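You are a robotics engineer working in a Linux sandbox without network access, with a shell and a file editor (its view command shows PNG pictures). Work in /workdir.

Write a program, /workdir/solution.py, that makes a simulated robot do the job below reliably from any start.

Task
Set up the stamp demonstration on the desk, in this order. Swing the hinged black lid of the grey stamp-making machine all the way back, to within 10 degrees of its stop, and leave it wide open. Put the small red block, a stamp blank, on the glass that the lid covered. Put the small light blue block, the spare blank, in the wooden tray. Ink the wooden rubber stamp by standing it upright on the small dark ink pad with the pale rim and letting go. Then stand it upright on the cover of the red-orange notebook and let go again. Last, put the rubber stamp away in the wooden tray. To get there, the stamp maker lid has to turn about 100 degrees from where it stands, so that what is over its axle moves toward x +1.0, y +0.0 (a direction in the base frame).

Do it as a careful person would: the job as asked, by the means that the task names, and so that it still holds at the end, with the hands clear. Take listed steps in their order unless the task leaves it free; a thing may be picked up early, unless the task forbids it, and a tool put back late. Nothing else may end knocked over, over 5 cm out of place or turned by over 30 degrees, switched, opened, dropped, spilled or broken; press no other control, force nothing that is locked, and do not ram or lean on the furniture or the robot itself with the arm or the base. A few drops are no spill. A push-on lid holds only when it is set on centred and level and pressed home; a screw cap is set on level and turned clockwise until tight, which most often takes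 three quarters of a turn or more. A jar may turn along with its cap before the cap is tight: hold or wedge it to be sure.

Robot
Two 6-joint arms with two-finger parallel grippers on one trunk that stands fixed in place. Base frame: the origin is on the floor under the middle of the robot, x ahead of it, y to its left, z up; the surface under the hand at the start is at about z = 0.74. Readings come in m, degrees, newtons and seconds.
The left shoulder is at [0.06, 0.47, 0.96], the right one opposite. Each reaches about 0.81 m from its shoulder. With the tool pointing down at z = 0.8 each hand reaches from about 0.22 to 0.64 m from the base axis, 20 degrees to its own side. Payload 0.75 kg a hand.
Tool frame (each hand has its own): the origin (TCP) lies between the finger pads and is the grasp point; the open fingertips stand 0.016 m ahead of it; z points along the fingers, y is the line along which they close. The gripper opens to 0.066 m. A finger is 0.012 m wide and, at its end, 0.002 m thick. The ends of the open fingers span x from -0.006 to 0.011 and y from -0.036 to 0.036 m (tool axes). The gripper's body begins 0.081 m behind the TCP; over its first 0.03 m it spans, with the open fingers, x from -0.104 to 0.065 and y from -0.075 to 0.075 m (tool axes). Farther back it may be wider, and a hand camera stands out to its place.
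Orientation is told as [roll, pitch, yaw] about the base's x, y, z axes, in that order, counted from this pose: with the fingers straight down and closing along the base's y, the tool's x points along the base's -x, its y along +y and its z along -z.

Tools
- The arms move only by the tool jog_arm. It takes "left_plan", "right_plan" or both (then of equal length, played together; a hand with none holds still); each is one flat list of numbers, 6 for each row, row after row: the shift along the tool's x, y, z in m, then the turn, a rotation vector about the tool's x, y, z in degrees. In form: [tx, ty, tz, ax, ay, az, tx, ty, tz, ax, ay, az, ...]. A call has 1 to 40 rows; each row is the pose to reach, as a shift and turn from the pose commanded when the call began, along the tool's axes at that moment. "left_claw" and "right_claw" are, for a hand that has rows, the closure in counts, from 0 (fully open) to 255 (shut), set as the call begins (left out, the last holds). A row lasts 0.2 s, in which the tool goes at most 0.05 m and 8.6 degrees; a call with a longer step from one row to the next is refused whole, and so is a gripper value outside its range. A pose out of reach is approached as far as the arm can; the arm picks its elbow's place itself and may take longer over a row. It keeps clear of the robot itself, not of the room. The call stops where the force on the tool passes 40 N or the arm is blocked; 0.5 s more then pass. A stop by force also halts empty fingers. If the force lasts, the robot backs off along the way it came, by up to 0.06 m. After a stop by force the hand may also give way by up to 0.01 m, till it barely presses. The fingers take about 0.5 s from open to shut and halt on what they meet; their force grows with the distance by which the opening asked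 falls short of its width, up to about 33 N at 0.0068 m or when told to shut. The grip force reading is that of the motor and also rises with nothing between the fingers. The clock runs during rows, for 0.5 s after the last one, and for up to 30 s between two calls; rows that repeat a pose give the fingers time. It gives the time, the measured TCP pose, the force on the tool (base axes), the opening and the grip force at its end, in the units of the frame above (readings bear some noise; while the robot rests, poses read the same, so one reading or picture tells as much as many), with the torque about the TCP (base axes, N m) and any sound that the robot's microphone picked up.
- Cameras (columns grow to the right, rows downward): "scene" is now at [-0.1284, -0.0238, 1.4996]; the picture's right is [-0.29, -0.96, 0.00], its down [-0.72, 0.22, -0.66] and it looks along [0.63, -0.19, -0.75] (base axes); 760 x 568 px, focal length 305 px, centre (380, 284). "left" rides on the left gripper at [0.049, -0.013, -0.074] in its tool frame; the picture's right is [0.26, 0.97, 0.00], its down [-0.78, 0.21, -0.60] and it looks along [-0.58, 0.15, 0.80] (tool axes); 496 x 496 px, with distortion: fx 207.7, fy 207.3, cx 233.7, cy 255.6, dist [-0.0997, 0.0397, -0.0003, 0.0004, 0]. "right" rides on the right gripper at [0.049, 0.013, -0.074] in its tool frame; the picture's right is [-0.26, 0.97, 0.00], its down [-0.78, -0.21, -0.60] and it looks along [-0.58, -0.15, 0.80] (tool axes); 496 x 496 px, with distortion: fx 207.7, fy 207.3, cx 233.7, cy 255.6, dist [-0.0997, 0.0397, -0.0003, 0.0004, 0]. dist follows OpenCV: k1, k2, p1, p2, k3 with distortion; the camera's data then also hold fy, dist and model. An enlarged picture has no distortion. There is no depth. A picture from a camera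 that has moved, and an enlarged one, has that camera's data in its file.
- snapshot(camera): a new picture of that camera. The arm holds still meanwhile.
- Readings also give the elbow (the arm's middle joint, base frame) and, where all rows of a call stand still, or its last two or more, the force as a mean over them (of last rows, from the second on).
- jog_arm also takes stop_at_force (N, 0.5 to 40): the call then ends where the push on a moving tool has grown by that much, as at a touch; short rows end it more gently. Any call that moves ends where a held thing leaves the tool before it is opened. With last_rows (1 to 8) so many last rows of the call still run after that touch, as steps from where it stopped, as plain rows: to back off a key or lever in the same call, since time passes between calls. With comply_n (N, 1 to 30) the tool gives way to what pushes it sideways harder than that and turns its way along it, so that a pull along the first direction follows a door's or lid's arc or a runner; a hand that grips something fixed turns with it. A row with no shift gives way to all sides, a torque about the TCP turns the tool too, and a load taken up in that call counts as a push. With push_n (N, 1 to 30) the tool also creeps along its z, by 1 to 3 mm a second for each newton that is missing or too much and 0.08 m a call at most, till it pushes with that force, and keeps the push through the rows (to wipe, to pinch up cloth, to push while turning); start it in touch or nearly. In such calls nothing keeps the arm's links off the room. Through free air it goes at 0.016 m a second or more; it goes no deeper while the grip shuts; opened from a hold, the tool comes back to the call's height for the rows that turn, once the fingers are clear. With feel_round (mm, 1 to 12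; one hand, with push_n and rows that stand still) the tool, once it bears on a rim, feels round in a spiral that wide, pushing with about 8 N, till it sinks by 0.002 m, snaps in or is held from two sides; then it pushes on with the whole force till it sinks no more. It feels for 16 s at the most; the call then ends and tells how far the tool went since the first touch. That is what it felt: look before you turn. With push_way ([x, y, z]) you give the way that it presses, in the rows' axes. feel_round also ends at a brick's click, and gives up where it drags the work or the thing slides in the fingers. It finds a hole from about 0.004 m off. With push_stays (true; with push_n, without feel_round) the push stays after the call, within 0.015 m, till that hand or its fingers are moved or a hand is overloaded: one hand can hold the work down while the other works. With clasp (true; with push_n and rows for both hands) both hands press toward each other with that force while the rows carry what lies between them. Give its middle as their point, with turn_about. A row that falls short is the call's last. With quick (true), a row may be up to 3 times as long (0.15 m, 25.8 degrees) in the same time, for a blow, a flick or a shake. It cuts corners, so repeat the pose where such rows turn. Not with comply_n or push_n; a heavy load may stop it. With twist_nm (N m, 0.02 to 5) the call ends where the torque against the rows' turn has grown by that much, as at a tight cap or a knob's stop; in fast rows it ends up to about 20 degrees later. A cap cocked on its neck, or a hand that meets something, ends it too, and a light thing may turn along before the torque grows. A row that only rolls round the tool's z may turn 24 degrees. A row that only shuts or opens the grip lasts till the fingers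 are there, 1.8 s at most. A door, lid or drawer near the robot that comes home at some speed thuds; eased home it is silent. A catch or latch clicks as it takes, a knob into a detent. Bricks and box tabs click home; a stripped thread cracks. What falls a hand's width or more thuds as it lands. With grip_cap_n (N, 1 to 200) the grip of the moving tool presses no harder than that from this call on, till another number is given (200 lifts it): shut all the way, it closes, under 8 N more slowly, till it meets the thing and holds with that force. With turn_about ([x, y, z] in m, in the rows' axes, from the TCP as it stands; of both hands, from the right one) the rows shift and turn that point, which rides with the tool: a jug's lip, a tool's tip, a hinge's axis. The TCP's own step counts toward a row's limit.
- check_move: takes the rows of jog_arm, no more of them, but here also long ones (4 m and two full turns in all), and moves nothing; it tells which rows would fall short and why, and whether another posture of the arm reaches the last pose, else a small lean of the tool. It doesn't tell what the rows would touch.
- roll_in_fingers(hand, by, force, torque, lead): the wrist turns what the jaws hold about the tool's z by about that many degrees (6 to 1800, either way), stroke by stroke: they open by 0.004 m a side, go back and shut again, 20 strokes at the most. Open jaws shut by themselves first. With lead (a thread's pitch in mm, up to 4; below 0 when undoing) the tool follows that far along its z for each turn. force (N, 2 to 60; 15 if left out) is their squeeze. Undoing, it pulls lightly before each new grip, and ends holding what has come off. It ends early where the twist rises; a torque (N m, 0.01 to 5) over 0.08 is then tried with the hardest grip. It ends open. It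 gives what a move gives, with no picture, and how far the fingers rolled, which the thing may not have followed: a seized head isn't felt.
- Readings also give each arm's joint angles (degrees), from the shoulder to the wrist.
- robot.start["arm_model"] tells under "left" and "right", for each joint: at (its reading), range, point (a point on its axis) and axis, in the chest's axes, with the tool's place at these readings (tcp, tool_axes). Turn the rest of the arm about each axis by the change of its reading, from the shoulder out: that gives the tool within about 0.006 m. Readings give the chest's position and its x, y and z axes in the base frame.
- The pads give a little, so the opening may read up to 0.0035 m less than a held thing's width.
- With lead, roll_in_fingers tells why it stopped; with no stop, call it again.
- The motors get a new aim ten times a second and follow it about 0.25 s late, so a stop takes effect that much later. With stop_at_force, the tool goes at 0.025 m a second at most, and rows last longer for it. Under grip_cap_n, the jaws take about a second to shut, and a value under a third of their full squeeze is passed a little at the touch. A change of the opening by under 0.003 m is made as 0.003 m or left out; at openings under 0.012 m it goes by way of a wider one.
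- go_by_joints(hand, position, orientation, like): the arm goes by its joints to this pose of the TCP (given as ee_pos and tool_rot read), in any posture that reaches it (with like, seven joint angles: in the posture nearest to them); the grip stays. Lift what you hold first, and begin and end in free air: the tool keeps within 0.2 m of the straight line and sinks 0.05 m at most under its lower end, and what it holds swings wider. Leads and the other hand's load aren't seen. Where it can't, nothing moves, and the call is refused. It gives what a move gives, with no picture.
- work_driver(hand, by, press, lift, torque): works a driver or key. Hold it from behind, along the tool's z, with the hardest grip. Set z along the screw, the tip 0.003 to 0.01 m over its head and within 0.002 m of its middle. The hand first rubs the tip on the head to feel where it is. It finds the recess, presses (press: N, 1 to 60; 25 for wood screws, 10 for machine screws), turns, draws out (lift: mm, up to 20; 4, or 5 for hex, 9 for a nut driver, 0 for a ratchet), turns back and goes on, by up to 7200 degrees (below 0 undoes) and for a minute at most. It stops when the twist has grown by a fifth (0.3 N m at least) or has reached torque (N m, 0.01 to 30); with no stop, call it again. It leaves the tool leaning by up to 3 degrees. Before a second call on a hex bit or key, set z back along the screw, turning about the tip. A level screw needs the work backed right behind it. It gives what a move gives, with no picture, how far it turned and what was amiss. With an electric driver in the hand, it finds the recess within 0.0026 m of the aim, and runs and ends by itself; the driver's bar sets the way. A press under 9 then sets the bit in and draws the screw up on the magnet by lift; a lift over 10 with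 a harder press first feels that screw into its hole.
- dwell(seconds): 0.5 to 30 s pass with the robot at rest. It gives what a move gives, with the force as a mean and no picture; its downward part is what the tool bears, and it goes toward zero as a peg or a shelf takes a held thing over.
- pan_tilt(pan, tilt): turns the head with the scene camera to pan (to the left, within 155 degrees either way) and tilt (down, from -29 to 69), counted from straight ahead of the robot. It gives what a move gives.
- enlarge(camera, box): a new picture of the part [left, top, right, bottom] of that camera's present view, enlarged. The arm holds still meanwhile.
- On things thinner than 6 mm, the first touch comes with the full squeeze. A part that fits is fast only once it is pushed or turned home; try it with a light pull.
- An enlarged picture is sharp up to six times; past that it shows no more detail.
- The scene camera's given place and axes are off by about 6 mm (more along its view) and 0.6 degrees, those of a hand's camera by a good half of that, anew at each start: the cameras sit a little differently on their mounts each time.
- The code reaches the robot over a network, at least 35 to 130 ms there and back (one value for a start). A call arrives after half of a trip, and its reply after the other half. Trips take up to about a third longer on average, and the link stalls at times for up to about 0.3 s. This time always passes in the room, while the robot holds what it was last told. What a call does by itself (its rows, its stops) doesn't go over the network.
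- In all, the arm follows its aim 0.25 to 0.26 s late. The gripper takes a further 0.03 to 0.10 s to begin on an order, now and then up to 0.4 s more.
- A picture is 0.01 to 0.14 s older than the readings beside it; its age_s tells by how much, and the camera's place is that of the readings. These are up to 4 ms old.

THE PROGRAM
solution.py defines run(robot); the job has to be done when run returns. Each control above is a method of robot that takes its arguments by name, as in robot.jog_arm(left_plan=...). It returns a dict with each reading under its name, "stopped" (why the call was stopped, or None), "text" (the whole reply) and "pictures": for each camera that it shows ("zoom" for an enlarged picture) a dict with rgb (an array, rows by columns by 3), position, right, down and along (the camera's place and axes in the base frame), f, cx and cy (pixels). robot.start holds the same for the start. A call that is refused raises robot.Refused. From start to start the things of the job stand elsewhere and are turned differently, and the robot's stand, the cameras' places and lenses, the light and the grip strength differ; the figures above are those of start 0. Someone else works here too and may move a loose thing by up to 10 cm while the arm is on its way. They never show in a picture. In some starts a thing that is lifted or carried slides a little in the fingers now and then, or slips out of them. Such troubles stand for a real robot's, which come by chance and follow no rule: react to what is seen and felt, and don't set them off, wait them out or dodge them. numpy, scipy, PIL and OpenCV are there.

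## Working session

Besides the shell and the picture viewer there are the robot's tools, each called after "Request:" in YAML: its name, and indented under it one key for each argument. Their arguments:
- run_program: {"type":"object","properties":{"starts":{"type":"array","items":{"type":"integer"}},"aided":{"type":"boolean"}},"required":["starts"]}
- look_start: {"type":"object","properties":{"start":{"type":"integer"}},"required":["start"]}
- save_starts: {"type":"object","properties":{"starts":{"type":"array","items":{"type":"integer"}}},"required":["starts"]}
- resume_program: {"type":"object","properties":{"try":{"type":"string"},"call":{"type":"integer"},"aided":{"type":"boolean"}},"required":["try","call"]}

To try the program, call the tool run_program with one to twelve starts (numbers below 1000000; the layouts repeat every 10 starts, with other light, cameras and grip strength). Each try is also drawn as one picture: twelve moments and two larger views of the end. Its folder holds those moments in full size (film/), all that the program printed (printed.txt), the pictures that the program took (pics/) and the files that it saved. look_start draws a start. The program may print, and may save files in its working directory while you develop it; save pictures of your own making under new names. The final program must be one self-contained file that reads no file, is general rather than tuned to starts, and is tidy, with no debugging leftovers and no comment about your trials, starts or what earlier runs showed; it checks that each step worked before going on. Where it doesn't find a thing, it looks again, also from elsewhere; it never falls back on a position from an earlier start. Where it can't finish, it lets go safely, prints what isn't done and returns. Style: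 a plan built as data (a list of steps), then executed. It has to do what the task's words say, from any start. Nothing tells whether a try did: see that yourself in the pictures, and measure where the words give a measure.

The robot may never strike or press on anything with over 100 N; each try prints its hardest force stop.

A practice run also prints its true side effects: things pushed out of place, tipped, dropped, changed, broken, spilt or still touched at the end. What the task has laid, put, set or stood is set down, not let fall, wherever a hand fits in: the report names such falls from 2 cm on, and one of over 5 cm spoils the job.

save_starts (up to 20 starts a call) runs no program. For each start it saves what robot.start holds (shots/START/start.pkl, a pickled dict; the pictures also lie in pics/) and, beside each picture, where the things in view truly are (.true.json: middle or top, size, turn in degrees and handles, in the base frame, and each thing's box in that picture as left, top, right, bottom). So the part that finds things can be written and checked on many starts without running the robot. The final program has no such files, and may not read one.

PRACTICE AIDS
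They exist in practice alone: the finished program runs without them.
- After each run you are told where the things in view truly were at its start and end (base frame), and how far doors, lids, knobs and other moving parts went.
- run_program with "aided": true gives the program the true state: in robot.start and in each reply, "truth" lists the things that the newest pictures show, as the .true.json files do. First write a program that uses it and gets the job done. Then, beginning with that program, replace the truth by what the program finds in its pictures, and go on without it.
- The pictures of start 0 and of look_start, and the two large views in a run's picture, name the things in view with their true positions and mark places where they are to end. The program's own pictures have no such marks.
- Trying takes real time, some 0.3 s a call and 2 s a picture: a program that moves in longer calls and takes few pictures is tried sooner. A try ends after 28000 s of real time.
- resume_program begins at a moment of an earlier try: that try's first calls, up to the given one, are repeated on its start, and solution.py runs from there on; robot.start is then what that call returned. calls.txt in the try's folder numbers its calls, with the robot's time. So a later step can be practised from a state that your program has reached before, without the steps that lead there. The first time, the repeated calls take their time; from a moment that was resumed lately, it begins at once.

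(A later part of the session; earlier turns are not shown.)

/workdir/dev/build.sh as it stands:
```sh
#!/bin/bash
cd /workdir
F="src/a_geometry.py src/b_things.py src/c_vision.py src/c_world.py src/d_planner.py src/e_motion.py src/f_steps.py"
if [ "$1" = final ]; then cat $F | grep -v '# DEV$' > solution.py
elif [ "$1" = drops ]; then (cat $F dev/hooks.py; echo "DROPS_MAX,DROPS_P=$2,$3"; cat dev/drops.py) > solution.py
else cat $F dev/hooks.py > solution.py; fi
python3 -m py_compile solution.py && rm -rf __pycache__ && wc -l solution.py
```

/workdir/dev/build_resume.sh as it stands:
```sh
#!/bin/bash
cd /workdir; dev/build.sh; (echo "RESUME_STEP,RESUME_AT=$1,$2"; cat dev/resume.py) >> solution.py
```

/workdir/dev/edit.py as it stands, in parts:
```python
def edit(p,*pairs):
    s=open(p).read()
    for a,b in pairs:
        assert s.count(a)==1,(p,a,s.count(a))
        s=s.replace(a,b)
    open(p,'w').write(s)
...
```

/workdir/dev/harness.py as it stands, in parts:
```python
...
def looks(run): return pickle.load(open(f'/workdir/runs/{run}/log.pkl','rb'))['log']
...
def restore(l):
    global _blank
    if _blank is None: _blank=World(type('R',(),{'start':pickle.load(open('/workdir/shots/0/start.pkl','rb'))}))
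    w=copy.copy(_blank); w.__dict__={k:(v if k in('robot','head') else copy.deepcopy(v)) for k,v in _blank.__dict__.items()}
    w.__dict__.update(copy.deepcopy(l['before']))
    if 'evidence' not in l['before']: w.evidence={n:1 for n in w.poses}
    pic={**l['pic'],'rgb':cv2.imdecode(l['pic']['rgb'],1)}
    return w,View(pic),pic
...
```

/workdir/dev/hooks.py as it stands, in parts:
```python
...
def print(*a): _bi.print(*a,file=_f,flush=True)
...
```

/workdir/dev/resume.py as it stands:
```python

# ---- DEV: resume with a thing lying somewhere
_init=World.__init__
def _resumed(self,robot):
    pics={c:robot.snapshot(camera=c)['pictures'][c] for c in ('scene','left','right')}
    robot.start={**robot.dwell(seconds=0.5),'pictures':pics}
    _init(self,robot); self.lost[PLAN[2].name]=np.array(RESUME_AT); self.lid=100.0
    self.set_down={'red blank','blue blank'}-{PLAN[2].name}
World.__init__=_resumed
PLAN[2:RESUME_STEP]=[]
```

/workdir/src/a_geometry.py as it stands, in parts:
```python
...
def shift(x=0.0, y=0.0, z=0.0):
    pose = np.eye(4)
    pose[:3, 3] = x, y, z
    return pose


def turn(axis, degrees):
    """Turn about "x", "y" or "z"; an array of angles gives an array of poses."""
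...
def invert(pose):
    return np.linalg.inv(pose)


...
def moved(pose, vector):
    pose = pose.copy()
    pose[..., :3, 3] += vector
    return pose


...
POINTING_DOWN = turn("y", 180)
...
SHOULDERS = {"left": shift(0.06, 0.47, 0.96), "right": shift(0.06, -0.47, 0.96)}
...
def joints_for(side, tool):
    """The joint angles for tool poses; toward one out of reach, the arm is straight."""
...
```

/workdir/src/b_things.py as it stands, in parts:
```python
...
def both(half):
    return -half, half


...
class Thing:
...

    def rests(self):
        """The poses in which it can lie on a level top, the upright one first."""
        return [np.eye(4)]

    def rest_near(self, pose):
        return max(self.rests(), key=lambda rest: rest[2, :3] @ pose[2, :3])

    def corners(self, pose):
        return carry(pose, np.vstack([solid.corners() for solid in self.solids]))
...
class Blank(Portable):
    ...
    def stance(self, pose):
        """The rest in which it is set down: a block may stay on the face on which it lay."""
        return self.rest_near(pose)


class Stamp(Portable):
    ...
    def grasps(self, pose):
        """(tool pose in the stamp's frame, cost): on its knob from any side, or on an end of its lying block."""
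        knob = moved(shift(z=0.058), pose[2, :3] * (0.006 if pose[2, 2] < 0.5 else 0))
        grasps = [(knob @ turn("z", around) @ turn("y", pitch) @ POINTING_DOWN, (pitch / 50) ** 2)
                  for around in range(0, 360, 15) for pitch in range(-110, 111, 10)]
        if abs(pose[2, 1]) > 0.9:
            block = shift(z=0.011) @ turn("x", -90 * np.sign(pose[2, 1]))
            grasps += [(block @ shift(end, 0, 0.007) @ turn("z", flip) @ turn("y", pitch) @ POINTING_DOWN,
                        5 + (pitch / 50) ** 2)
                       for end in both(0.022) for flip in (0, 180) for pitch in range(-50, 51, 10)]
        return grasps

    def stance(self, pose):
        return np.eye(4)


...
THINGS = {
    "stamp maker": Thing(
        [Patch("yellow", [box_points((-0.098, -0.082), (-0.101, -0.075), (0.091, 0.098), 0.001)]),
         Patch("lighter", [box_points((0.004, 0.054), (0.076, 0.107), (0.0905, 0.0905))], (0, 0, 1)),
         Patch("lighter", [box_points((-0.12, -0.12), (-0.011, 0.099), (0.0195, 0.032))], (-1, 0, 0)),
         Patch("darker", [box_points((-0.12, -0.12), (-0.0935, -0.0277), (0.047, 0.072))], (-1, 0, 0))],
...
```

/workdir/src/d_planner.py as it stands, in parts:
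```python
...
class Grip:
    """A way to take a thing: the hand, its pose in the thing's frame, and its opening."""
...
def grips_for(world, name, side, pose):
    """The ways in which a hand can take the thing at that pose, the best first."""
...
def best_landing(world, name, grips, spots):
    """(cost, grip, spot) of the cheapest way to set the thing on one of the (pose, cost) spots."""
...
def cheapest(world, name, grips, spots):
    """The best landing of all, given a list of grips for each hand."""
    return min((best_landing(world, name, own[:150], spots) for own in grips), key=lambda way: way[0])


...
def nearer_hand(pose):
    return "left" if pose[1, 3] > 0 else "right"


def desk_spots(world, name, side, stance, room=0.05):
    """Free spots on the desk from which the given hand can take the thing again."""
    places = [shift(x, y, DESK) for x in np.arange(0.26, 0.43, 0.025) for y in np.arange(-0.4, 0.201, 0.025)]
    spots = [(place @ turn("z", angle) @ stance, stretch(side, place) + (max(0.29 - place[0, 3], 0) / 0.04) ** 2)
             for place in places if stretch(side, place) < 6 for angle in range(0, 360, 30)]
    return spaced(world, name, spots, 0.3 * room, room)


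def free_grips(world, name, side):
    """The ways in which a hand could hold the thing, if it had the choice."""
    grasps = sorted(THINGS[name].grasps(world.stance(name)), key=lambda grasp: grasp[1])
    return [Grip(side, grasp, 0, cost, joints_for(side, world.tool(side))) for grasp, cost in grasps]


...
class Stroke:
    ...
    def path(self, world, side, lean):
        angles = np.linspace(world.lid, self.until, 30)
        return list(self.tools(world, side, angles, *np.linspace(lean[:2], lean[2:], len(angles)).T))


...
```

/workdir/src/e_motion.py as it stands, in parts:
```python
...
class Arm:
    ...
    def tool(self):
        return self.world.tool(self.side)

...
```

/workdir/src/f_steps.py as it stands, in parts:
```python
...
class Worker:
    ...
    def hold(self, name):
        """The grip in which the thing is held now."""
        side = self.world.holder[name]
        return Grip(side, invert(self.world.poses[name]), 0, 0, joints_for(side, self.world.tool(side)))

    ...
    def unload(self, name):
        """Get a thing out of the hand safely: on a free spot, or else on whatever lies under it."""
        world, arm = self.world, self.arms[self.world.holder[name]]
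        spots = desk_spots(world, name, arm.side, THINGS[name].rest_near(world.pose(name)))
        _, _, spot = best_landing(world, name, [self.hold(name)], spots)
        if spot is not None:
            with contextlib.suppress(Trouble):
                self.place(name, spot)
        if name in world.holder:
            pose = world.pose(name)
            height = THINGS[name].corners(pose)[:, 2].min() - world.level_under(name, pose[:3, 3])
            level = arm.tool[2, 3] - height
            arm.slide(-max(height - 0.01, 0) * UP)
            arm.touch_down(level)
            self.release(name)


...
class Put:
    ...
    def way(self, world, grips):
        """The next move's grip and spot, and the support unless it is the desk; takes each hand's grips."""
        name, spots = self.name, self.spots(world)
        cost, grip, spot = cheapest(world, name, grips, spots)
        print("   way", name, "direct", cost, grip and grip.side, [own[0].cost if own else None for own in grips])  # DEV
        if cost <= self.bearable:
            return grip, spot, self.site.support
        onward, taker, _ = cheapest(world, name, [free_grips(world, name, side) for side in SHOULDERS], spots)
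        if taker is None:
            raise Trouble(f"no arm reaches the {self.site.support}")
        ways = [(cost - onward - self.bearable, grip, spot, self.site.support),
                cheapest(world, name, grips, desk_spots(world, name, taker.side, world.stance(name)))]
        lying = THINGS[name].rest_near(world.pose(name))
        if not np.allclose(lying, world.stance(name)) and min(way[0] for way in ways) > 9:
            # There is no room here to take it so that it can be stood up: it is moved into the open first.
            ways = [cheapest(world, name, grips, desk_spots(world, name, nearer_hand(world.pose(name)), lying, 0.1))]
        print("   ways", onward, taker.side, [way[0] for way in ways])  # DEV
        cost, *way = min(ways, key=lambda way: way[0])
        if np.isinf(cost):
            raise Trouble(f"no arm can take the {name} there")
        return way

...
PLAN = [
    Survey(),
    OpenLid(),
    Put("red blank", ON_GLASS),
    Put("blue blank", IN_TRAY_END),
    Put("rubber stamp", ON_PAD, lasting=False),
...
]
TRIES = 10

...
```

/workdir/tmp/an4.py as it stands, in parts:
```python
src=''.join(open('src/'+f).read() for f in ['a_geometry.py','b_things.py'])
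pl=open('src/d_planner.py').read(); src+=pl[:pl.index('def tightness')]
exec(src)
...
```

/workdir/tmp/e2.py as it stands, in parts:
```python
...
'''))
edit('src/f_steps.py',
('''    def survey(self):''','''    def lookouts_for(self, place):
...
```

```bash
cd /workdir && awk '/DROP/{f=1} f' runs/033_start516/log.txt | grep -v -E "tray: true|stamp maker: true|ink pad: true|notebook: true|blank: true" | sed -E 's/(note|tray|stam|red |blue|ink )[*~]?:[^ ]+ ?//g; s/ q=\[.*\]//' | cut -c1-150 | head -78
```

```text
DROP rubber stamp [ 0.37 -0.05  0.82]
      r t=253.8 n=1 p=[ 0.381 -0.054  0.873] lag=[0.3 0.3 1.2] 0.6 gap=0.0 
put the rubber stamp on the ink pad: the rubber stamp slipped out of the fingers
  [67] scene ('ink pad',) 1.5s rubb*:-
  [68] scene ('rubber stamp',) 1.9s rubb*:-
      r t=265.6 n=40 p=[ 0.354 -0.437  1.09 ] lag=[ 3.7  1.6 -3.9] 1.0 gap=0.0 
      r t=267.4 n=6 p=[ 0.32  -0.471  1.1  ] lag=[ 3.4  0.2 -3.2] 1.0 gap=0.0 
  [69] scene ('rubber stamp',) 1.6s rubb*:-
      r t=273.9 n=21 p=[ 0.329 -0.102  0.956] lag=[-0.9 -4.5  2.2] 0.4 gap=0.0 
      r t=275.7 n=2 p=[ 0.329 -0.102  0.956] lag=[-0.9 -4.4  2.3] 0.3 gap=0.066 
  [70] right ('rubber stamp',) 1.0s rubb*:0.93/0.6/0
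         rubber stamp: true [0.202, 0.045, 0.756] yaw -162.0 tilt 94 foot 0.736 err [ 0.3  3.3 -1.7] -0 tilt~96
      r t=278.3 n=4 p=[ 0.25  -0.079  0.948] lag=[ 1.6 -1.3 -9.8] 1.6 gap=0.066 
  [71] right ('rubber stamp',) 1.8s rubb:0.91/0.8/0 rubb*:- 
         rubber stamp: true [0.202, 0.045, 0.756] yaw -162.0 tilt 94 foot 0.736 err [ 0.1  3.4 -2. ] -0 tilt~96
      r t=284.2 n=21 p=[ 0.32  -0.469  1.1  ] lag=[ 3.8  0.5 -3.5] 0.8 gap=0.066 
      l t=289.4 n=23 p=[0.251 0.062 0.94 ] lag=[ 0.6  4.4 -3.4] 1.3 gap=0.0517 
  [72] left ('rubber stamp',) 1.6s rubb:0.88/0.8/0 rubb*:0.89/0.9/1 
         rubber stamp: true [0.202, 0.045, 0.756] yaw -162.0 tilt 94 foot 0.736 err [ 0.5  3.  -1.6] 0 tilt~97
   way rubber stamp direct inf None [np.float64(5.9497231010037686), np.float64(7.409298039602897)]
   ways 0.12800786274325032 right [np.float64(6.076218744756111)]
      l t=293.0 n=2 p=[0.25 0.06 0.94] lag=[ 0.3  3.2 -3.7] 1.2 gap=0.0658 
      l t=296.6 n=15 p=[0.244 0.039 0.83 ] lag=[ 2.   0.6 -0.3] 1.0 gap=0.0658 
  [73] left ('rubber stamp',) 0.8s rubb:0.90/0.8/1 rubb*:0.93/1.0/2
         rubber stamp: true [0.202, 0.045, 0.756] yaw -162.0 tilt 94 foot 0.736 err [-0.1  1.4 -1. ] 0 tilt~95
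      l t=298.9 n=4 p=[0.238 0.035 0.807] lag=[ 2.4  5.2 -3.3] 1.1 gap=0.0658 
  [74] left ('rubber stamp',) 1.1s rubb:0.93/0.8/0 rubb*:-
         rubber stamp: true [0.202, 0.045, 0.756] yaw -162.0 tilt 94 foot 0.736 err [-0.5  1.5 -0.8] 0 tilt~95
      l t=301.3 n=4 p=[0.234 0.03  0.786] lag=[ 4.   1.3 -0.4] 0.7 gap=0.0658 
  [75] left ('rubber stamp',) 0.9s rubb:0.93/0.7/0 rubb*:-
         rubber stamp: true [0.202, 0.045, 0.756] yaw -162.0 tilt 94 foot 0.736 err [-0.4  1.4 -0.7] 0 tilt~95
      l t=303.5 n=3 p=[0.231 0.03  0.764] lag=[4.8 2.  0.1] 0.6 gap=0.0658 
  [76] left ('rubber stamp',) 0.8s rubb:0.23/0.7/4 rubb*:0.95/0.8/3
         rubber stamp: true [0.198, 0.046, 0.754] yaw -154.0 tilt 102 foot 0.729 err [ 0.1  1.2 -2. ] 0 tilt~102
      l t=305.9 n=4 p=[0.232 0.036 0.763] lag=[  1.1   4.8 -12.9] 1.4 gap=0.0658 
      l t=307.3 n=2 p=[0.231 0.038 0.762] lag=[  0.6   6.5 -13.5] 1.8 gap=0.0209 
  [77] left ('rubber stamp',) 0.1s rubb:0.87/0.6/2
         rubber stamp: true [0.197, 0.047, 0.753] yaw -153.0 tilt 104 foot 0.727 err [ 0.4  0.5 -1.3] 1 tilt~105
      l t=309.1 n=5 p=[0.233 0.044 0.797] lag=[ -0.4   4.5 -18. ] 1.8 gap=0.0209 
  [78] left ('rubber stamp',) 0.1s rubb:0.65/0.6/6 rubb~:0.91/0.7/2 
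         rubber stamp: true [0.201, 0.052, 0.779] yaw -147.0 tilt 102 foot 0.742 err [-0.3  0.5 -0.9] 1 tilt~102
   way rubber stamp direct inf None [0]
   ways 0.12862203013077728 right [inf]
put the rubber stamp on the ink pad: no arm can take the rubber stamp there
  [79] scene ('ink pad',) 0.2s 
         rubber stamp: true [0.201, 0.052, 0.779] yaw -147.0 tilt 102 foot 0.742 err [-0.3  0.5 -0.9] 1 tilt~102
   way rubber stamp direct inf None [0]
   ways 0.12838167439753334 right [inf]
put the rubber stamp on the ink pad: no arm can take the rubber stamp there
  [80] scene ('ink pad',) 0.2s 
         rubber stamp: true [0.201, 0.052, 0.78] yaw -147.0 tilt 102 foot 0.742 err [-0.3  0.5 -1.9] 1 tilt~102
   way rubber stamp direct inf None [0]
   ways 0.12827564259552912 right [inf]
put the rubber stamp on the ink pad: no arm can take the rubber stamp there
  [81] scene ('ink pad',) 0.2s 
         rubber stamp: true [0.201, 0.052, 0.78] yaw -147.0 tilt 102 foot 0.742 err [-0.3  0.5 -1.9] 1 tilt~102
   way rubber stamp direct inf None [0]
   ways 0.12821421439298028 right [inf]
put the rubber stamp on the ink pad: no arm can take the rubber stamp there
  [82] scene ('ink pad',) 0.2s 
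         rubber stamp: true [0.201, 0.052, 0.78] yaw -147.0 tilt 102 foot 0.742 err [-0.3  0.5 -1.9] 1 tilt~102
   way rubber stamp direct inf None [0]
   ways 0.12815996834225166 right [inf]
put the rubber stamp on the ink pad: no arm can take the rubber stamp there
  [83] scene ('ink pad',) 0.1s 
         rubber stamp: true [0.201, 0.052, 0.78] yaw -147.0 tilt 102 foot 0.743 err [-0.3  0.5 -1.9] 1 tilt~102
   way rubber stamp direct inf None [0]
   ways 0.12814773988417502 right [inf]
put the rubber stamp on the ink pad: no arm can take the rubber stamp there
  [84] scene ('ink pad',) 0.2s 
         rubber stamp: true [0.201, 0.052, 0.78] yaw -147.0 tilt 102 foot 0.743 err [-0.3  0.5 -1.9] 1 tilt~102
   way rubber stamp direct inf None [0]
   ways 0.128096932983056 right [inf]
put the rubber stamp on the ink pad: no arm can take the rubber stamp there
  [85] scene ('ink pad',) 0.4s 
         rubber stamp: true [0.201, 0.052, 0.78] yaw -147.0 tilt 102 foot 0.743 err [-0.3  0.5 -1.9] 1 tilt~102
   way rubber stamp direct inf None [0]
   ways 0.12807470319371594 right [inf]
```

```bash
cd /workdir && F='tray: true|stamp maker: true|ink pad: true|notebook: true'; grep -B22 -m1 "blue blank slipped" runs/033_start519/log.txt | grep -v -E "$F|red blank: true|stamp: true" | sed -E 's/(note|tray|stam|red |rubb|ink )[*~]?:[^ ]+ ?//g; s/ q=\[.*\]//' | cut -c1-150; echo ------; awk '/DROP/{f=1} f' runs/033_start519/log.txt | grep -E "stamp: true|^put|\] (left|right).*rubb" | sed -E 's/(note|tray|stam|red |blue|ink )[*~]?:[^ ]+ ?//g; s/ q=\[.*\]//' | cut -c1-130 | awk '!s[substr($0,1,70)]++' | head -40
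```

```text
      r t=168.0 n=12 p=[ 0.692 -0.307  0.828] lag=[0.3 1.6 5.7] 0.6 gap=0.0655 
  [30] right ('blue blank',) 0.1s blue:0.97/1.0/1
         blue blank: true [0.712, -0.305, 0.759] yaw 70.0 tilt 0 foot 0.74 err [-7.3 11.  -0.7] 1 tilt~0
      r t=169.5 n=3 p=[ 0.696 -0.3    0.806] lag=[-3.4  0.4 -0.2] 0.6 gap=0.0655 
      r t=170.6 n=2 p=[ 0.698 -0.301  0.808] lag=[-2.6  2.7 -1.3] 0.6 gap=0.0655 
  [31] right ('blue blank',) 0.1s blue:0.73/1.0/0
         blue blank: true [0.712, -0.305, 0.759] yaw 70.0 tilt 0 foot 0.74 err [-7.2 11.  -0.8] 1 tilt~0
      r t=172.1 n=3 p=[ 0.702 -0.299  0.788] lag=[-2.6 -0.2 -0.5] 0.7 gap=0.0655 
  [32] right ('blue blank',) 0.1s blue:1.00/1.0/1
         blue blank: true [0.712, -0.305, 0.759] yaw 70.0 tilt 0 foot 0.74 err [-7.1 10.9 -0.9] 1 tilt~0
      r t=173.6 n=3 p=[ 0.704 -0.294  0.764] lag=[-3.1 -0.1 -1.2] 0.8 gap=0.0655 
  [33] right ('blue blank',) 0.1s blue:1.00/1.0/1
         blue blank: true [0.712, -0.305, 0.759] yaw 70.0 tilt 0 foot 0.74 err [-7.1 10.9 -1. ] 1 tilt~0
      r t=175.3 n=2 p=[ 0.706 -0.293  0.764] lag=[-1.5  1.1 -1. ] 0.6 gap=0.0338 
  [34] right ('blue blank',) 0.1s blue:1.00/0.7/6
         blue blank: true [0.713, -0.304, 0.76] yaw 62.0 tilt 2 foot 0.74 err [-6.2 11.3 -0.8] 2 tilt~1
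      r t=177.7 n=7 p=[ 0.698 -0.301  0.792] lag=[ -5.1   2.9 -27.8] 2.2 gap=0.0338 
  [35] right ('blue blank',) 0.1s blue:0.97/0.7/0
         blue blank: true [0.705, -0.312, 0.787] yaw 62.0 tilt 1 foot 0.767 err [-6.1 11.4 -0.6] 1 tilt~1
   way blue blank direct inf None [0]
   ways 1.5994393344220525 left [np.float64(inf), np.float64(0.7836741479735337)]
      r t=182.1 n=40 p=[ 0.638 -0.312  0.873] lag=[ 366.5 -366.3   45.1] 58.2 gap=0.0 stopped in row 5 (right hand): the held thing left the tool; the
put the blue blank in the tray: the blue blank slipped out of the fingers
------
put the rubber stamp on the ink pad: the rubber stamp slipped out of the fingers
  [77] right ('rubber stamp',) 0.9s rubb*:-
  [78] right ('rubber stamp',) 0.8s rubb*:-
  [85] left ('rubber stamp',) 1.4s rubb*:-
  [86] right ('rubber stamp',) 1.1s rubb*:-
  [87] right ('rubber stamp',) 0.7s rubb*:-
  [88] right ('rubber stamp',) 0.2s rubb*:-
  [89] right ('rubber stamp',) 0.0s rubb*:-
  [90] left ('rubber stamp',) 1.0s rubb*:-
  [91] left ('rubber stamp',) 1.5s rubb*:-
  [92] left ('rubber stamp',) 1.5s rubb*:0.77/0.9/3
         rubber stamp: true [0.365, -0.116, 0.774] yaw -97.0 tilt 53 foot 0.738 err [178.7 204.6 -14.8] -6 tilt~99
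  [93] right ('rubber stamp',) 2.1s rubb:0.57/0.6/4 rubb*:- rubb*:-
  [94] left ('rubber stamp',) 4.2s rubb:0.11/0.9/1 rubb*:- rubb*:- rubb*:-
put the rubber stamp on the ink pad: no arm can take the rubber stamp there
  [98] left ('rubber stamp',) 3.0s rubb:0.17/0.9/0 rubb*:- rubb*:- rubb*:-
  [99] left ('rubber stamp',) 1.2s rubb*:- rubb*:-
  [106] left ('rubber stamp',) 2.2s rubb*:-
  [107] right ('rubber stamp',) 1.2s rubb*:-
  [108] right ('rubber stamp',) 0.7s rubb*:-
  [109] right ('rubber stamp',) 0.3s rubb*:-
  [110] right ('rubber stamp',) 0.0s rubb*:-
  [111] left ('rubber stamp',) 1.4s rubb*:-
  [112] left ('rubber stamp',) 1.4s rubb*:-
  [113] left ('rubber stamp',) 1.3s rubb*:-
  [114] right ('rubber stamp',) 0.9s rubb*:-
put the rubber stamp on the ink pad: the rubber stamp is not to be seen
  [118] left ('rubber stamp',) 1.0s rubb*:0.71/1.0/1
  [119] left ('rubber stamp',) 2.6s rubb:0.42/0.7/6 rubb*:- rubb*:- rubb*:-
  [126] left ('rubber stamp',) 2.5s rubb:0.38/0.7/6 rubb*:- rubb*:- rubb*:-
  [127] right ('rubber stamp',) 1.0s rubb*:- rubb*:-
  [128] right ('rubber stamp',) 0.9s rubb*:- rubb*:-
  [129] right ('rubber stamp',) 0.2s rubb*:- rubb*:-
  [130] right ('rubber stamp',) 0.0s rubb*:- rubb*:-
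  [131] left ('rubber stamp',) 2.2s rubb:0.68/1.0/1 rubb*:- rubb*:-
  [132] left ('rubber stamp',) 2.8s rubb:0.45/0.9/1 rubb*:- rubb*:- rubb*:-
  [133] left ('rubber stamp',) 1.7s rubb*:- rubb*:-
  [134] right ('rubber stamp',) 0.8s rubb*:- rubb*:-
  [135] left ('rubber stamp',) 1.8s rubb:0.62/1.0/0 rubb*:- rubb*:-
  [136] left ('rubber stamp',) 1.9s rubb:0.46/1.0/1 rubb*:- rubb*:- rubb*:-
```

```bash
cd /workdir && awk '/DROP/{f=1} f' runs/033_start512/log.txt | grep -E "blue blank: true|^put|gap=0.0[0-4]|way|RELEASE" | sed -E 's/ q=\[.*\]//; s/lag=.*gap/gap/' | cut -c1-130 | awk '{k=$0; sub(/err.*tilt~/,"",k)} k!=p{print} {p=k}' | head -60
```

```text
put the blue blank in the tray: the blue blank slipped out of the fingers
         blue blank: true [0.408, 0.046, 0.757] yaw -94.0 tilt 90 foot 0.74 err [-12.7   4.4  -0.2] 1 tilt~91
         blue blank: true [0.408, 0.046, 0.757] yaw -94.0 tilt 90 foot 0.74 err [-13.    4.5   0. ] 1 tilt~90
   way blue blank direct 17.346060749105728 left [np.float64(14.279646202733893), None]
   ways 1.739653708351697 left [np.float64(12.106407040754032), np.float64(18.791940253970978)]
      l t=228.0 n=2 p=[0.361 0.102 0.949] gap=0.0461 
      l t=237.6 n=40 p=[0.391 0.062 0.893] gap=0.0461 
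      l t=239.8 n=8 p=[0.401 0.064 0.826] gap=0.0461 
         blue blank: true [0.408, 0.046, 0.757] yaw -94.0 tilt 90 foot 0.74 err [-13.4   4.    1.6] 1 tilt~90
      l t=241.5 n=3 p=[0.399 0.058 0.807] gap=0.0461 
         blue blank: true [0.408, 0.046, 0.757] yaw -94.0 tilt 90 foot 0.74 err [-13.9   4.2   2.2] 1 tilt~90
      l t=243.4 n=3 p=[0.401 0.054 0.797] gap=0.0457 
         blue blank: true [0.409, 0.041, 0.759] yaw -94.0 tilt 74 foot 0.738 err [-14.9   9.2   0.2] 1 tilt~90
      l t=245.5 n=4 p=[0.398 0.047 0.767] gap=0.0456 
         blue blank: true [0.405, 0.037, 0.759] yaw -95.0 tilt 0 foot 0.74 err [-6.2  3.1  0.2] 1 tilt~2
put the blue blank in the tray: the blue blank has been moved
      l t=248.8 n=10 p=[0.395 0.065 0.817] gap=0.0461 
         blue blank: true [0.397, 0.042, 0.759] yaw -87.0 tilt 0 foot 0.74 err [-4.6  3.8  0. ] 1 tilt~2
      l t=259.2 n=40 p=[0.362 0.094 0.931] gap=0.0461 
      l t=261.4 n=8 p=[0.361 0.101 0.949] gap=0.0461 
         blue blank: true [0.397, 0.042, 0.759] yaw -87.0 tilt 0 foot 0.74 err [-5.2  2.2  0.3] 1 tilt~85
   way blue blank direct 9.244009097451709 left [np.float64(5.900725569369596), np.float64(22.09648213645958)]
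   ways 1.7394450021188175 left [np.float64(4.004564095332892), np.float64(10.41827475386388)]
         blue blank: true [0.397, 0.042, 0.759] yaw -87.0 tilt 0 foot 0.74 err [-5.2  2.4  0.3] 1 tilt~85
         blue blank: true [0.397, 0.042, 0.759] yaw -87.0 tilt 0 foot 0.74 err [-5.3  3.2  0.8] 1 tilt~1
put the blue blank in the tray: the blue blank has been moved
         blue blank: true [0.397, 0.042, 0.759] yaw -87.0 tilt 0 foot 0.74 err [-5.1  3.4  0.9] 1 tilt~1
   way blue blank direct 5.914503968464674 left [np.float64(4.006078865519155), np.float64(22.563498985886948)]
   ways 1.608416685715684 left [np.float64(0.8060872827489893), np.float64(4.0580421457480815)]
         blue blank: true [0.397, 0.042, 0.759] yaw -87.0 tilt 0 foot 0.74 err [-4.1  3.6  0.4] 1 tilt~1
         blue blank: true [0.397, 0.042, 0.759] yaw -87.0 tilt 0 foot 0.74 err [-3.7  3.5 -0.1] 1 tilt~0
         blue blank: true [0.397, 0.042, 0.759] yaw -86.0 tilt 0 foot 0.74 err [-3.7  3.7 -0.6] 0 tilt~0
      l t=314.4 n=2 p=[0.395 0.041 0.769] gap=0.0337 
         blue blank: true [0.397, 0.04, 0.759] yaw -76.0 tilt 2 foot 0.74 err [-4.2  4.  -0.1] 1 tilt~2
      l t=316.7 n=7 p=[0.395 0.05  0.792] gap=0.0337 
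         blue blank: true [0.396, 0.05, 0.782] yaw -76.0 tilt 3 foot 0.761 err [-4.   3.5 -0.6] 1 tilt~3
   way blue blank direct 1.428097264792696 left [0]
put the blue blank in the tray: the blue blank slipped out of the fingers
         blue blank: true [0.391, 0.052, 0.759] yaw -77.0 tilt 0 foot 0.74 err [-3.3  3.2  0.2] 0 tilt~6
         blue blank: true [0.391, 0.052, 0.759] yaw -77.0 tilt 0 foot 0.74 err [-4.7  1.3 -0.8] -0 tilt~88
   way blue blank direct 11.505678313497318 left [np.float64(7.096350318640878), None]
   ways 1.939887905842344 left [np.float64(6.0657904076549745), np.float64(11.03840635928895)]
         blue blank: true [0.391, 0.052, 0.759] yaw -77.0 tilt 0 foot 0.74 err [-4.7  1.1 -0.8] -0 tilt~88
         blue blank: true [0.391, 0.052, 0.759] yaw -77.0 tilt 0 foot 0.74 err [-2.1  3.2  0.2] 1 tilt~1
put the blue blank in the tray: the blue blank has been moved
         blue blank: true [0.391, 0.052, 0.759] yaw -77.0 tilt 0 foot 0.74 err [-4.3  2.6  0.2] 0 tilt~84
         blue blank: true [0.391, 0.052, 0.759] yaw -77.0 tilt 0 foot 0.74 err [-4.8  2.2  0.8] -0 tilt~85
   way blue blank direct 10.542506085858722 left [np.float64(5.566328315357791), np.float64(23.760023740613768)]
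   ways 2.057900187966584 left [np.float64(4.984605897892138), np.float64(10.434180262068214)]
         blue blank: true [0.391, 0.052, 0.759] yaw -77.0 tilt 0 foot 0.74 err [-4.7  2.1  0.9] -0 tilt~85
      l t=377.8 n=2 p=[0.384 0.053 0.766] gap=0.0332 
         blue blank: true [0.385, 0.051, 0.762] yaw -79.0 tilt 6 foot 0.741 err [-6.3  2.   5.3] 4 tilt~97
      l t=380.1 n=7 p=[0.385 0.057 0.796] gap=0.0332 
         blue blank: true [0.386, 0.055, 0.792] yaw -79.0 tilt 7 foot 0.77 err [-5.9  1.9  5.8] 4 tilt~98
   way blue blank direct 8.206420605902583 left [0]
   ways 1.8930324983248341 left [np.float64(2.813388107577749), np.float64(19.427463870079638)]
      l t=386.3 n=19 p=[0.488 0.137 0.812] gap=0.0332 
         blue blank: true [0.49, 0.135, 0.808] yaw -61.0 tilt 12 foot 0.782 err [-6.6  1.1  3.7] 5 tilt~90
      l t=387.7 n=3 p=[0.489 0.13  0.791] gap=0.0332 
         blue blank: true [0.491, 0.127, 0.787] yaw -61.0 tilt 11 foot 0.762 err [-6.7  1.4  4.3] 5 tilt~91
```

```bash
cd /workdir && python3 - <<'EOF'
import glob,re
n=0
for f in sorted(glob.glob('runs/*/log.txt')):
    L=open(f).read().split('\n')
    if not any('done: put the red' in l for l in L): continue
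    n+=1
    for i,l in enumerate(L):
        if 'slipped out' in l and not any(x.startswith('DROP') for x in L[i-3:i]):
            print(f[5:17],l[-42:-26],'|',re.sub(r' q=\[.*\]| lag=.*?\] ','',L[i-1]).strip()[:105],'| done' if 'done: put the rubber stamp in the tray' in L else '| FAIL')
print(n); import subprocess
print(subprocess.getoutput("grep -l 'slipped out' runs/*/printed.txt | grep start50"))
EOF
ls runs | wc -l
```

```text
011_start231 : the red blank  | r t=104.4 n=40 p=[ 0.382 -0.259  0.887]128.4 gap=0.0 stopped in row 5 (right hand): the held thing left t | done
014_start428  the blue blank  | r t=190.5 n=40 p=[ 0.6   -0.41   0.896]100.7 gap=0.0 stopped in row 8 (right hand): the held thing left t | done
033_start512  the blue blank  | l t=321.9 n=21 p=[0.379 0.066 0.852]20.8 gap=0.0 stopped in row 5 (left hand): the held thing left the to | done
033_start519  the blue blank  | r t=182.1 n=40 p=[ 0.638 -0.312  0.873]58.2 gap=0.0 stopped in row 5 (right hand): the held thing left th | FAIL
138
runs/029_start500/printed.txt
runs/029_start502/printed.txt
runs/029_start503/printed.txt
runs/029_start504/printed.txt
runs/029_start505/printed.txt
runs/029_start506/printed.txt
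runs/029_start507/printed.txt
runs/029_start508/printed.txt
runs/029_start509/printed.txt
167
```

```bash
cd /workdir && python3 - <<'EOF'
import sys; sys.path.insert(0,'dev')
from edit import *
edit('src/b_things.py',
('''    def rests(self):
        rests = [np.eye(4)]
        for tumble in self.tumbles:
            corners = self.corners(tumble)
            middle = (corners.min(0) + corners.max(0)) / 2
            rests.append(moved(tumble, -np.r_[middle[:2], corners[:, 2].min()]))
        return rests
''','''    def grounded(self, pose):
        """That attitude, centred on the origin and just touching its level."""
        corners = self.corners(pose)
        middle = (corners.min(0) + corners.max(0)) / 2
        return moved(pose, -np.r_[middle[:2], corners[:, 2].min()])

    def rests(self):
        return [np.eye(4)] + [self.grounded(tumble) for tumble in self.tumbles]
'''),
('''        """(tool pose in the stamp's frame, cost): on its knob from any side, or on an end of its lying block."""
''','''        """(tool pose in the stamp's frame, cost): on its knob; if it lies, also on an end of its block."""
'''),
('''        if abs(pose[2, 1]) > 0.9:
            block = shift(z=0.011) @ turn("x", -90 * np.sign(pose[2, 1]))
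            grasps += [(block @ shift(end, 0, 0.007) @ turn("z", flip) @ turn("y", pitch) @ POINTING_DOWN,
                        5 + (pitch / 50) ** 2)
                       for end in both(0.022) for flip in (0, 180) for pitch in range(-50, 51, 10)]
''','''        if pose[2, 2] < 0.5:
            grasps += [(turn("z", end) @ shift(0.025, 0.007 * np.sin(np.radians(around)), 0.011)
                        @ turn("z", around) @ turn("y", -90) @ turn("z", flip), 5.0)
                       for end in (0, 180) for around in range(-140, 141, 10) for flip in (-90, 90)]
'''))
edit('src/d_planner.py',
('''def free_grips(''','''def resting_spots(world, name, side, room=0.05):
    """Free spots on the desk for the thing as it lies or hangs now; it had better be level."""
    thing, pose = THINGS[name], world.pose(name)
    return [(spot, cost + extra) for stance, extra in ((thing.rest_near(pose), 0), (thing.grounded(pose), 8))
            for spot, cost in desk_spots(world, name, side, stance, room)]


def free_grips('''))
edit('src/f_steps.py',
('''        spots = desk_spots(world, name, arm.side, THINGS[name].rest_near(world.pose(name)))
        _, _, spot = best_landing(world, name, [self.hold(name)], spots)
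''','''        _, _, spot = best_landing(world, name, [self.hold(name)], resting_spots(world, name, arm.side))
'''),
('''        lying = THINGS[name].rest_near(world.pose(name))
        if not np.allclose(lying, world.stance(name)) and min(way[0] for way in ways) > 9:
            # There is no room here to take it so that it can be stood up: it is moved into the open first.
            ways = [cheapest(world, name, grips, desk_spots(world, name, nearer_hand(world.pose(name)), lying, 0.1))]
''','''        cost, pose = min(way[0] for way in ways), world.pose(name)
        if np.isinf(cost) or cost > 9 and not np.allclose(THINGS[name].rest_near(pose), world.stance(name)):
            # There is no room here to take it so that it can be stood up: it is moved into the open first.
            ways = [cheapest(world, name, grips, resting_spots(world, name, nearer_hand(pose), 0.1))]
'''),
('TRIES = 10','TRIES = 14'))
EOF
cat > tmp/nogrip3.py <<'EOF'
import sys; sys.path.insert(0,'/workdir/dev')
from harness import *
for run,step,i in (('029_start508',4,-1),('028_start496',6,-1),('033_start515',5,-1),('033_start516',4,80),('033_start516',4,73)):
    L=looks(run); l=L[i]; w,v,pic=restore(l); step=PLAN[step]; name=step.name
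    for hop in range(4):
        if name in w.holder: s=w.holder[name]; grips=[[Grip(s,invert(w.poses[name]),0,0,joints_for(s,w.tool(s)))]]
        else: grips=[grips_for(w,name,s,w.pose(name)) for s in SHOULDERS]
        try: grip,spot,*sup=step.way(w,grips)
        except Trouble as e: print(run,'  TROUBLE',e); break
        T=w.pose(name)@grip.grasp
        print(run,[len(g) for g in grips],grip.side,sup or 'RELAY','grip',round(grip.cost,1),grip.opening,np.round(T[:3,3],3),np.round(T[:3,2],2),np.round(T[:3,1],2),np.round(spot[:3,3],2),'up',round(spot[2,2],2))
        w.poses[name]=spot; w.holder.pop(name,None)
        if sup: break
EOF
python3 tmp/nogrip3.py; grep -n "gap=0.0209" runs/033_start516/log.txt | head -3 | cut -c1-60; grep -E " 30[79]\.. s" runs/033_start516/calls.txt; tail -1 runs/033_start515/calls.txt
```

```text
029_start508 [7, 21] right RELAY grip 5.3 0.066 [ 0.252 -0.031  0.762] [-0.58  0.3  -0.76] [0.41 0.91 0.04] [ 0.36 -0.34  0.76] up -0.05
029_start508 [0, 58] right RELAY grip 1.2 0.066 [ 0.36  -0.396  0.761] [-0.    0.68 -0.73] [ 1.  0. -0.] [ 0.34 -0.05  0.74] up 1.0
029_start508 [141, 201] right ['ink pad'] grip 0.1 0.066 [ 0.335 -0.05   0.798] [ 0.17 -0.   -0.98] [0. 1. 0.] [0.28 0.08 0.75] up 1.0
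028_start496 [5, 0] left RELAY grip 8.7 0.066 [0.601 0.073 0.761] [ 0.63  0.01 -0.77] [-0.06 -1.   -0.06] [0.27 0.18 0.76] up -0.05
028_start496 [78, 9] left ['tray'] grip 2.6 0.066 [0.331 0.175 0.761] [-0.39 -0.   -0.92] [ 0.  1. -0.] [0.57 0.2  0.75] up 1.0
033_start515 [0, 11] right RELAY grip 5.1 0.066 [ 0.234 -0.072  0.797] [-0.34  0.53 -0.78] [0.36 0.84 0.41] [ 0.31 -0.29  0.78] up -0.37
033_start515 [0, 48] right ['notebook'] grip 2.1 0.066 [ 0.31  -0.348  0.764] [ 0.    0.67 -0.74] [ 1. -0.  0.] [ 0.35 -0.08  0.75] up 1.0
033_start516 [1] left RELAY grip 0 0 [0.233 0.044 0.797] [-0.38 -0.38 -0.85] [-0.44  0.88 -0.2 ] [0.32 0.1  0.77] up -0.22
033_start516 [80, 7] left ['ink pad'] grip 3.4 0.054 [0.293 0.148 0.768] [ 0.08 -0.71 -0.7 ] [-0.88 -0.38  0.29] [ 0.38 -0.05  0.75] up 1.0
033_start516 [11, 4] left RELAY grip 6.6 0.066 [0.234 0.032 0.763] [-0.57 -0.28 -0.77] [-0.31  0.94 -0.12] [0.31 0.09 0.76] up -0.05
033_start516 [70, 0] left RELAY grip 1.3 0.066 [0.31  0.146 0.761] [ 0.   -0.68 -0.73] [-1.  0. -0.] [ 0.29 -0.1   0.74] up 1.0
033_start516 [82, 208] right ['ink pad'] grip 0.1 0.066 [ 0.285 -0.1    0.798] [ 0.  0. -1.] [-0.26  0.97  0.  ] [ 0.38 -0.05  0.75] up 1.0
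292:      l t=307.3 n=2 p=[0.231 0.038 0.762] lag=[  0.6   6
295:      l t=309.1 n=5 p=[0.233 0.044 0.797] lag=[ -0.4   4
357:      l t=318.6 n=2 p=[0.234 0.045 0.798] lag=[ 1.   3.3
177 307.3 s jog_arm
178 307.4 s snapshot
179 309.1 s jog_arm
180 309.2 s snapshot
272 620.7 s jog_arm
```

```bash
cd /workdir && dev/build_resume.sh 5 '(0.26,-0.05,0.76)'; grep -E " 26[57]\.. s" runs/033_start516/calls.txt
```

```text
1992 solution.py
156 265.6 s jog_arm
157 267.4 s jog_arm
158 267.5 s enlarge
```

Request:
resume_program:
  try: "033_start515"
  call: 272
  aided: true

```text
start 515: the program ran to its end; ended at 903 s after 142 calls; force stops 0; side effects: none; picture: runs/034_start515/film.png
truly, at the start (base frame, m): stamp maker lid middle [0.571, -0.08, 0.872], turned to -0.0 degrees (shut 0.0, open 100.0); self-inking stamp blank middle [0.631, -0.289, 0.759], turned 171.0 degrees; self-inking stamp blank middle [0.673, -0.372, 0.759], turned -134.0 degrees; finished work tray middle [0.515, 0.129, 0.752], turned -163.0 degrees; rubber stamp middle [0.426, -0.341, 0.777], turned -152.0 degrees; ink pad middle [0.229, 0.086, 0.747], turned 102.0 degrees; pocket notebook middle [0.337, -0.094, 0.744], turned 132.0 degrees; flash key of the stamp maker middle [0.48, -0.168, 0.835], slid to -0.0 (shut 0.0, open 0.004); order clipboard middle [0.39, 0.44, 0.744], turned -90.0 degrees
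truly, at the end (base frame, m): stamp maker lid middle [0.661, -0.08, 0.983], turned to 99.5 degrees (shut 0.0, open 100.0); self-inking stamp blank middle [0.582, -0.081, 0.851], turned -179.0 degrees; stamp maker glass top [0.58, -0.08, 0.832], turned -90.0 degrees; self-inking stamp blank middle [0.479, 0.117, 0.764], turned -73.0 degrees; finished work tray middle [0.516, 0.129, 0.752], turned -163.0 degrees; rubber stamp middle [0.554, 0.141, 0.782], turned 18.0 degrees; ink pad middle [0.23, 0.086, 0.747], turned 102.0 degrees; pocket notebook middle [0.337, -0.093, 0.744], turned 132.0 degrees; order clipboard middle [0.39, 0.44, 0.744], turned -90.0 degrees; flash key of the stamp maker middle [0.48, -0.168, 0.835], slid to -0.0 (shut 0.0, open 0.004)
truly, parts that move: stamp maker lid turns from 0 (shut) to 100 (open) degrees: -0 at the start, -0 to 99.5 on the way, 99.5 at the end; flash key of the stamp maker slides from 0 (shut) to 4 (open) mm: -0 at the start, -0 to -0 on the way, -0 at the end; stamp maker power switch turns from -25 (shut) to 25 (open) degrees: -25 at the start, -25 to -25 on the way, -25 at the end
looks 67 real 481s
rubber h-17/36 t110 rubber h0/1 t0 rubber h-1/1 t2
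```

```bash
cd /workdir && dev/build_resume.sh 4 '(0.37,-0.05,0.76)'
```

```text
1992 solution.py
```

Request:
resume_program:
  try: "033_start516"
  call: 157
  aided: true

```text
start 516: the program ran to its end; ended at 585 s after 220 calls; force stops 0; side effects: none; picture: runs/035_start516/film.png
truly, at the start (base frame, m): stamp maker lid middle [0.571, -0.13, 0.872], turned to -0.0 degrees (shut 0.0, open 100.0); self-inking stamp blank middle [0.45, -0.461, 0.759], turned 47.0 degrees; self-inking stamp blank middle [0.638, -0.461, 0.759], turned -45.0 degrees; finished work tray middle [0.532, 0.189, 0.752], turned 4.0 degrees; rubber stamp middle [0.426, -0.327, 0.777], turned -118.0 degrees; ink pad middle [0.383, -0.051, 0.747], turned 153.0 degrees; pocket notebook middle [0.274, -0.268, 0.744], turned -68.0 degrees; flash key of the stamp maker middle [0.48, -0.218, 0.835], slid to -0.0 (shut 0.0, open 0.004); order clipboard middle [0.39, 0.39, 0.744], turned -90.0 degrees
truly, at the end (base frame, m): stamp maker lid middle [0.661, -0.13, 0.983], turned to 99.8 degrees (shut 0.0, open 100.0); self-inking stamp blank middle [0.583, -0.129, 0.851], turned -180.0 degrees; stamp maker glass top [0.58, -0.13, 0.832], turned -90.0 degrees; self-inking stamp blank middle [0.492, 0.186, 0.764], turned 95.0 degrees; finished work tray middle [0.532, 0.189, 0.752], turned 4.0 degrees; rubber stamp middle [0.574, 0.191, 0.782], turned -176.0 degrees; ink pad middle [0.383, -0.052, 0.747], turned 153.0 degrees; pocket notebook middle [0.275, -0.267, 0.744], turned -68.0 degrees; order clipboard middle [0.39, 0.39, 0.744], turned -90.0 degrees; flash key of the stamp maker middle [0.48, -0.218, 0.835], slid to -0.0 (shut 0.0, open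 0.004); invitation sample album middle [0.402, 0.765, 0.762], turned -98.0 degrees
truly, parts that move: stamp maker lid turns from 0 (shut) to 100 (open) degrees: -0 at the start, -0 to 99.8 on the way, 99.8 at the end; flash key of the stamp maker slides from 0 (shut) to 4 (open) mm: -0 at the start, -0 to -0 on the way, -0 at the end; stamp maker power switch turns from -25 (shut) to 25 (open) degrees: -25 at the start, -25 to -25 on the way, -25 at the end
looks 101 real 473s
rubber h-2/19 t92 rubber h0/2 t0 rubber h1/3 t1 rubber h1/3 t1 rubber h0/1 t3 rubber h2/-1 t0
```

```bash
cd /workdir && cp -r src tmp/src_v6 && dev/build.sh final && sed -n 1,58p solution.py && awk 'length>120{print FILENAME": "FNR": "length}' solution.py; grep -n -i -E "DEV|print\(|open\(|truth|pickle|start [0-9]|trial|earlier run" solution.py; python3 - <<'EOF'
import ast,re,collections
src=open('/workdir/solution.py').read(); T=ast.parse(src)
names=set()
for n in ast.walk(T):
    if isinstance(n,(ast.FunctionDef,ast.ClassDef)): names.add(n.name)
    if isinstance(n,ast.Name) and isinstance(n.ctx,ast.Store): names.add(n.id)
    if isinstance(n,ast.Attribute) and isinstance(n.ctx,ast.Store): names.add(n.attr)
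    if isinstance(n,ast.arg): names.add(n.arg)
    if isinstance(n,ast.alias): names.add(n.asname or n.name)
words=collections.Counter(re.findall(r'\w+',src))
print('used once:',[n for n in names if words[n]<2])
# locals that are stored but never loaded
for f in ast.walk(T):
    if isinstance(f,ast.FunctionDef):
        st={n.id for n in ast.walk(f) if isinstance(n,ast.Name) and isinstance(n.ctx,ast.Store)}|{a.arg for a in f.args.args}
        ld={n.id for n in ast.walk(f) if isinstance(n,ast.Name) and isinstance(n.ctx,ast.Load)}
        u=st-ld-{'_','self','cls'}
        if u: print(f.name,u)
EOF
```

```text
1900 solution.py
"""Sets up the stamp demonstration on the desk.

The job is the list of steps in PLAN.  Things are found by fitting their outlines to the
pictures; the same fits calibrate the arms and the cameras.  Poses are 4 x 4 matrices in the
base frame, lengths are in metres and angles in degrees unless a name says otherwise.
"""
import contextlib
import itertools
from dataclasses import dataclass

import cv2
import numpy as np
from scipy.spatial.transform import Rotation

DESK = 0.74
UP = np.array([0.0, 0.0, 1.0])


class Trouble(Exception):
    """An attempt did not work out; the step may be tried again."""


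# ----------------------------------------------------------------------------- poses

def shift(x=0.0, y=0.0, z=0.0):
    pose = np.eye(4)
    pose[:3, 3] = x, y, z
    return pose


def turn(axis, degrees):
    """Turn about "x", "y" or "z"; an array of angles gives an array of poses."""
    angle = np.radians(degrees)
    i, j = {"x": (1, 2), "y": (2, 0), "z": (0, 1)}[axis]
    pose = np.tile(np.eye(4), np.shape(angle) + (1, 1))
    pose[..., i, i] = pose[..., j, j] = np.cos(angle)
    pose[..., j, i] = np.sin(angle)
    pose[..., i, j] = -np.sin(angle)
    return pose


def nudge(step):
    """The pose for a shift and a rotation vector (radians), six numbers in all."""
    pose = shift(*step[:3])
    pose[:3, :3] = cv2.Rodrigues(np.array(step[3:], float))[0]
    return pose


def step_between(start, end):
    """The inverse of nudge: the step from one pose to another, in the axes of the first."""
    pose = invert(start) @ end
    return np.r_[pose[:3, 3], Rotation.from_matrix(pose[:3, :3]).as_rotvec()]


def invert(pose):
    return np.linalg.inv(pose)


1886:            print(f"{step.title}: {trouble}")
1900:        print("not done:", step.title)
used once: ['run']
stance {'pose'}
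```

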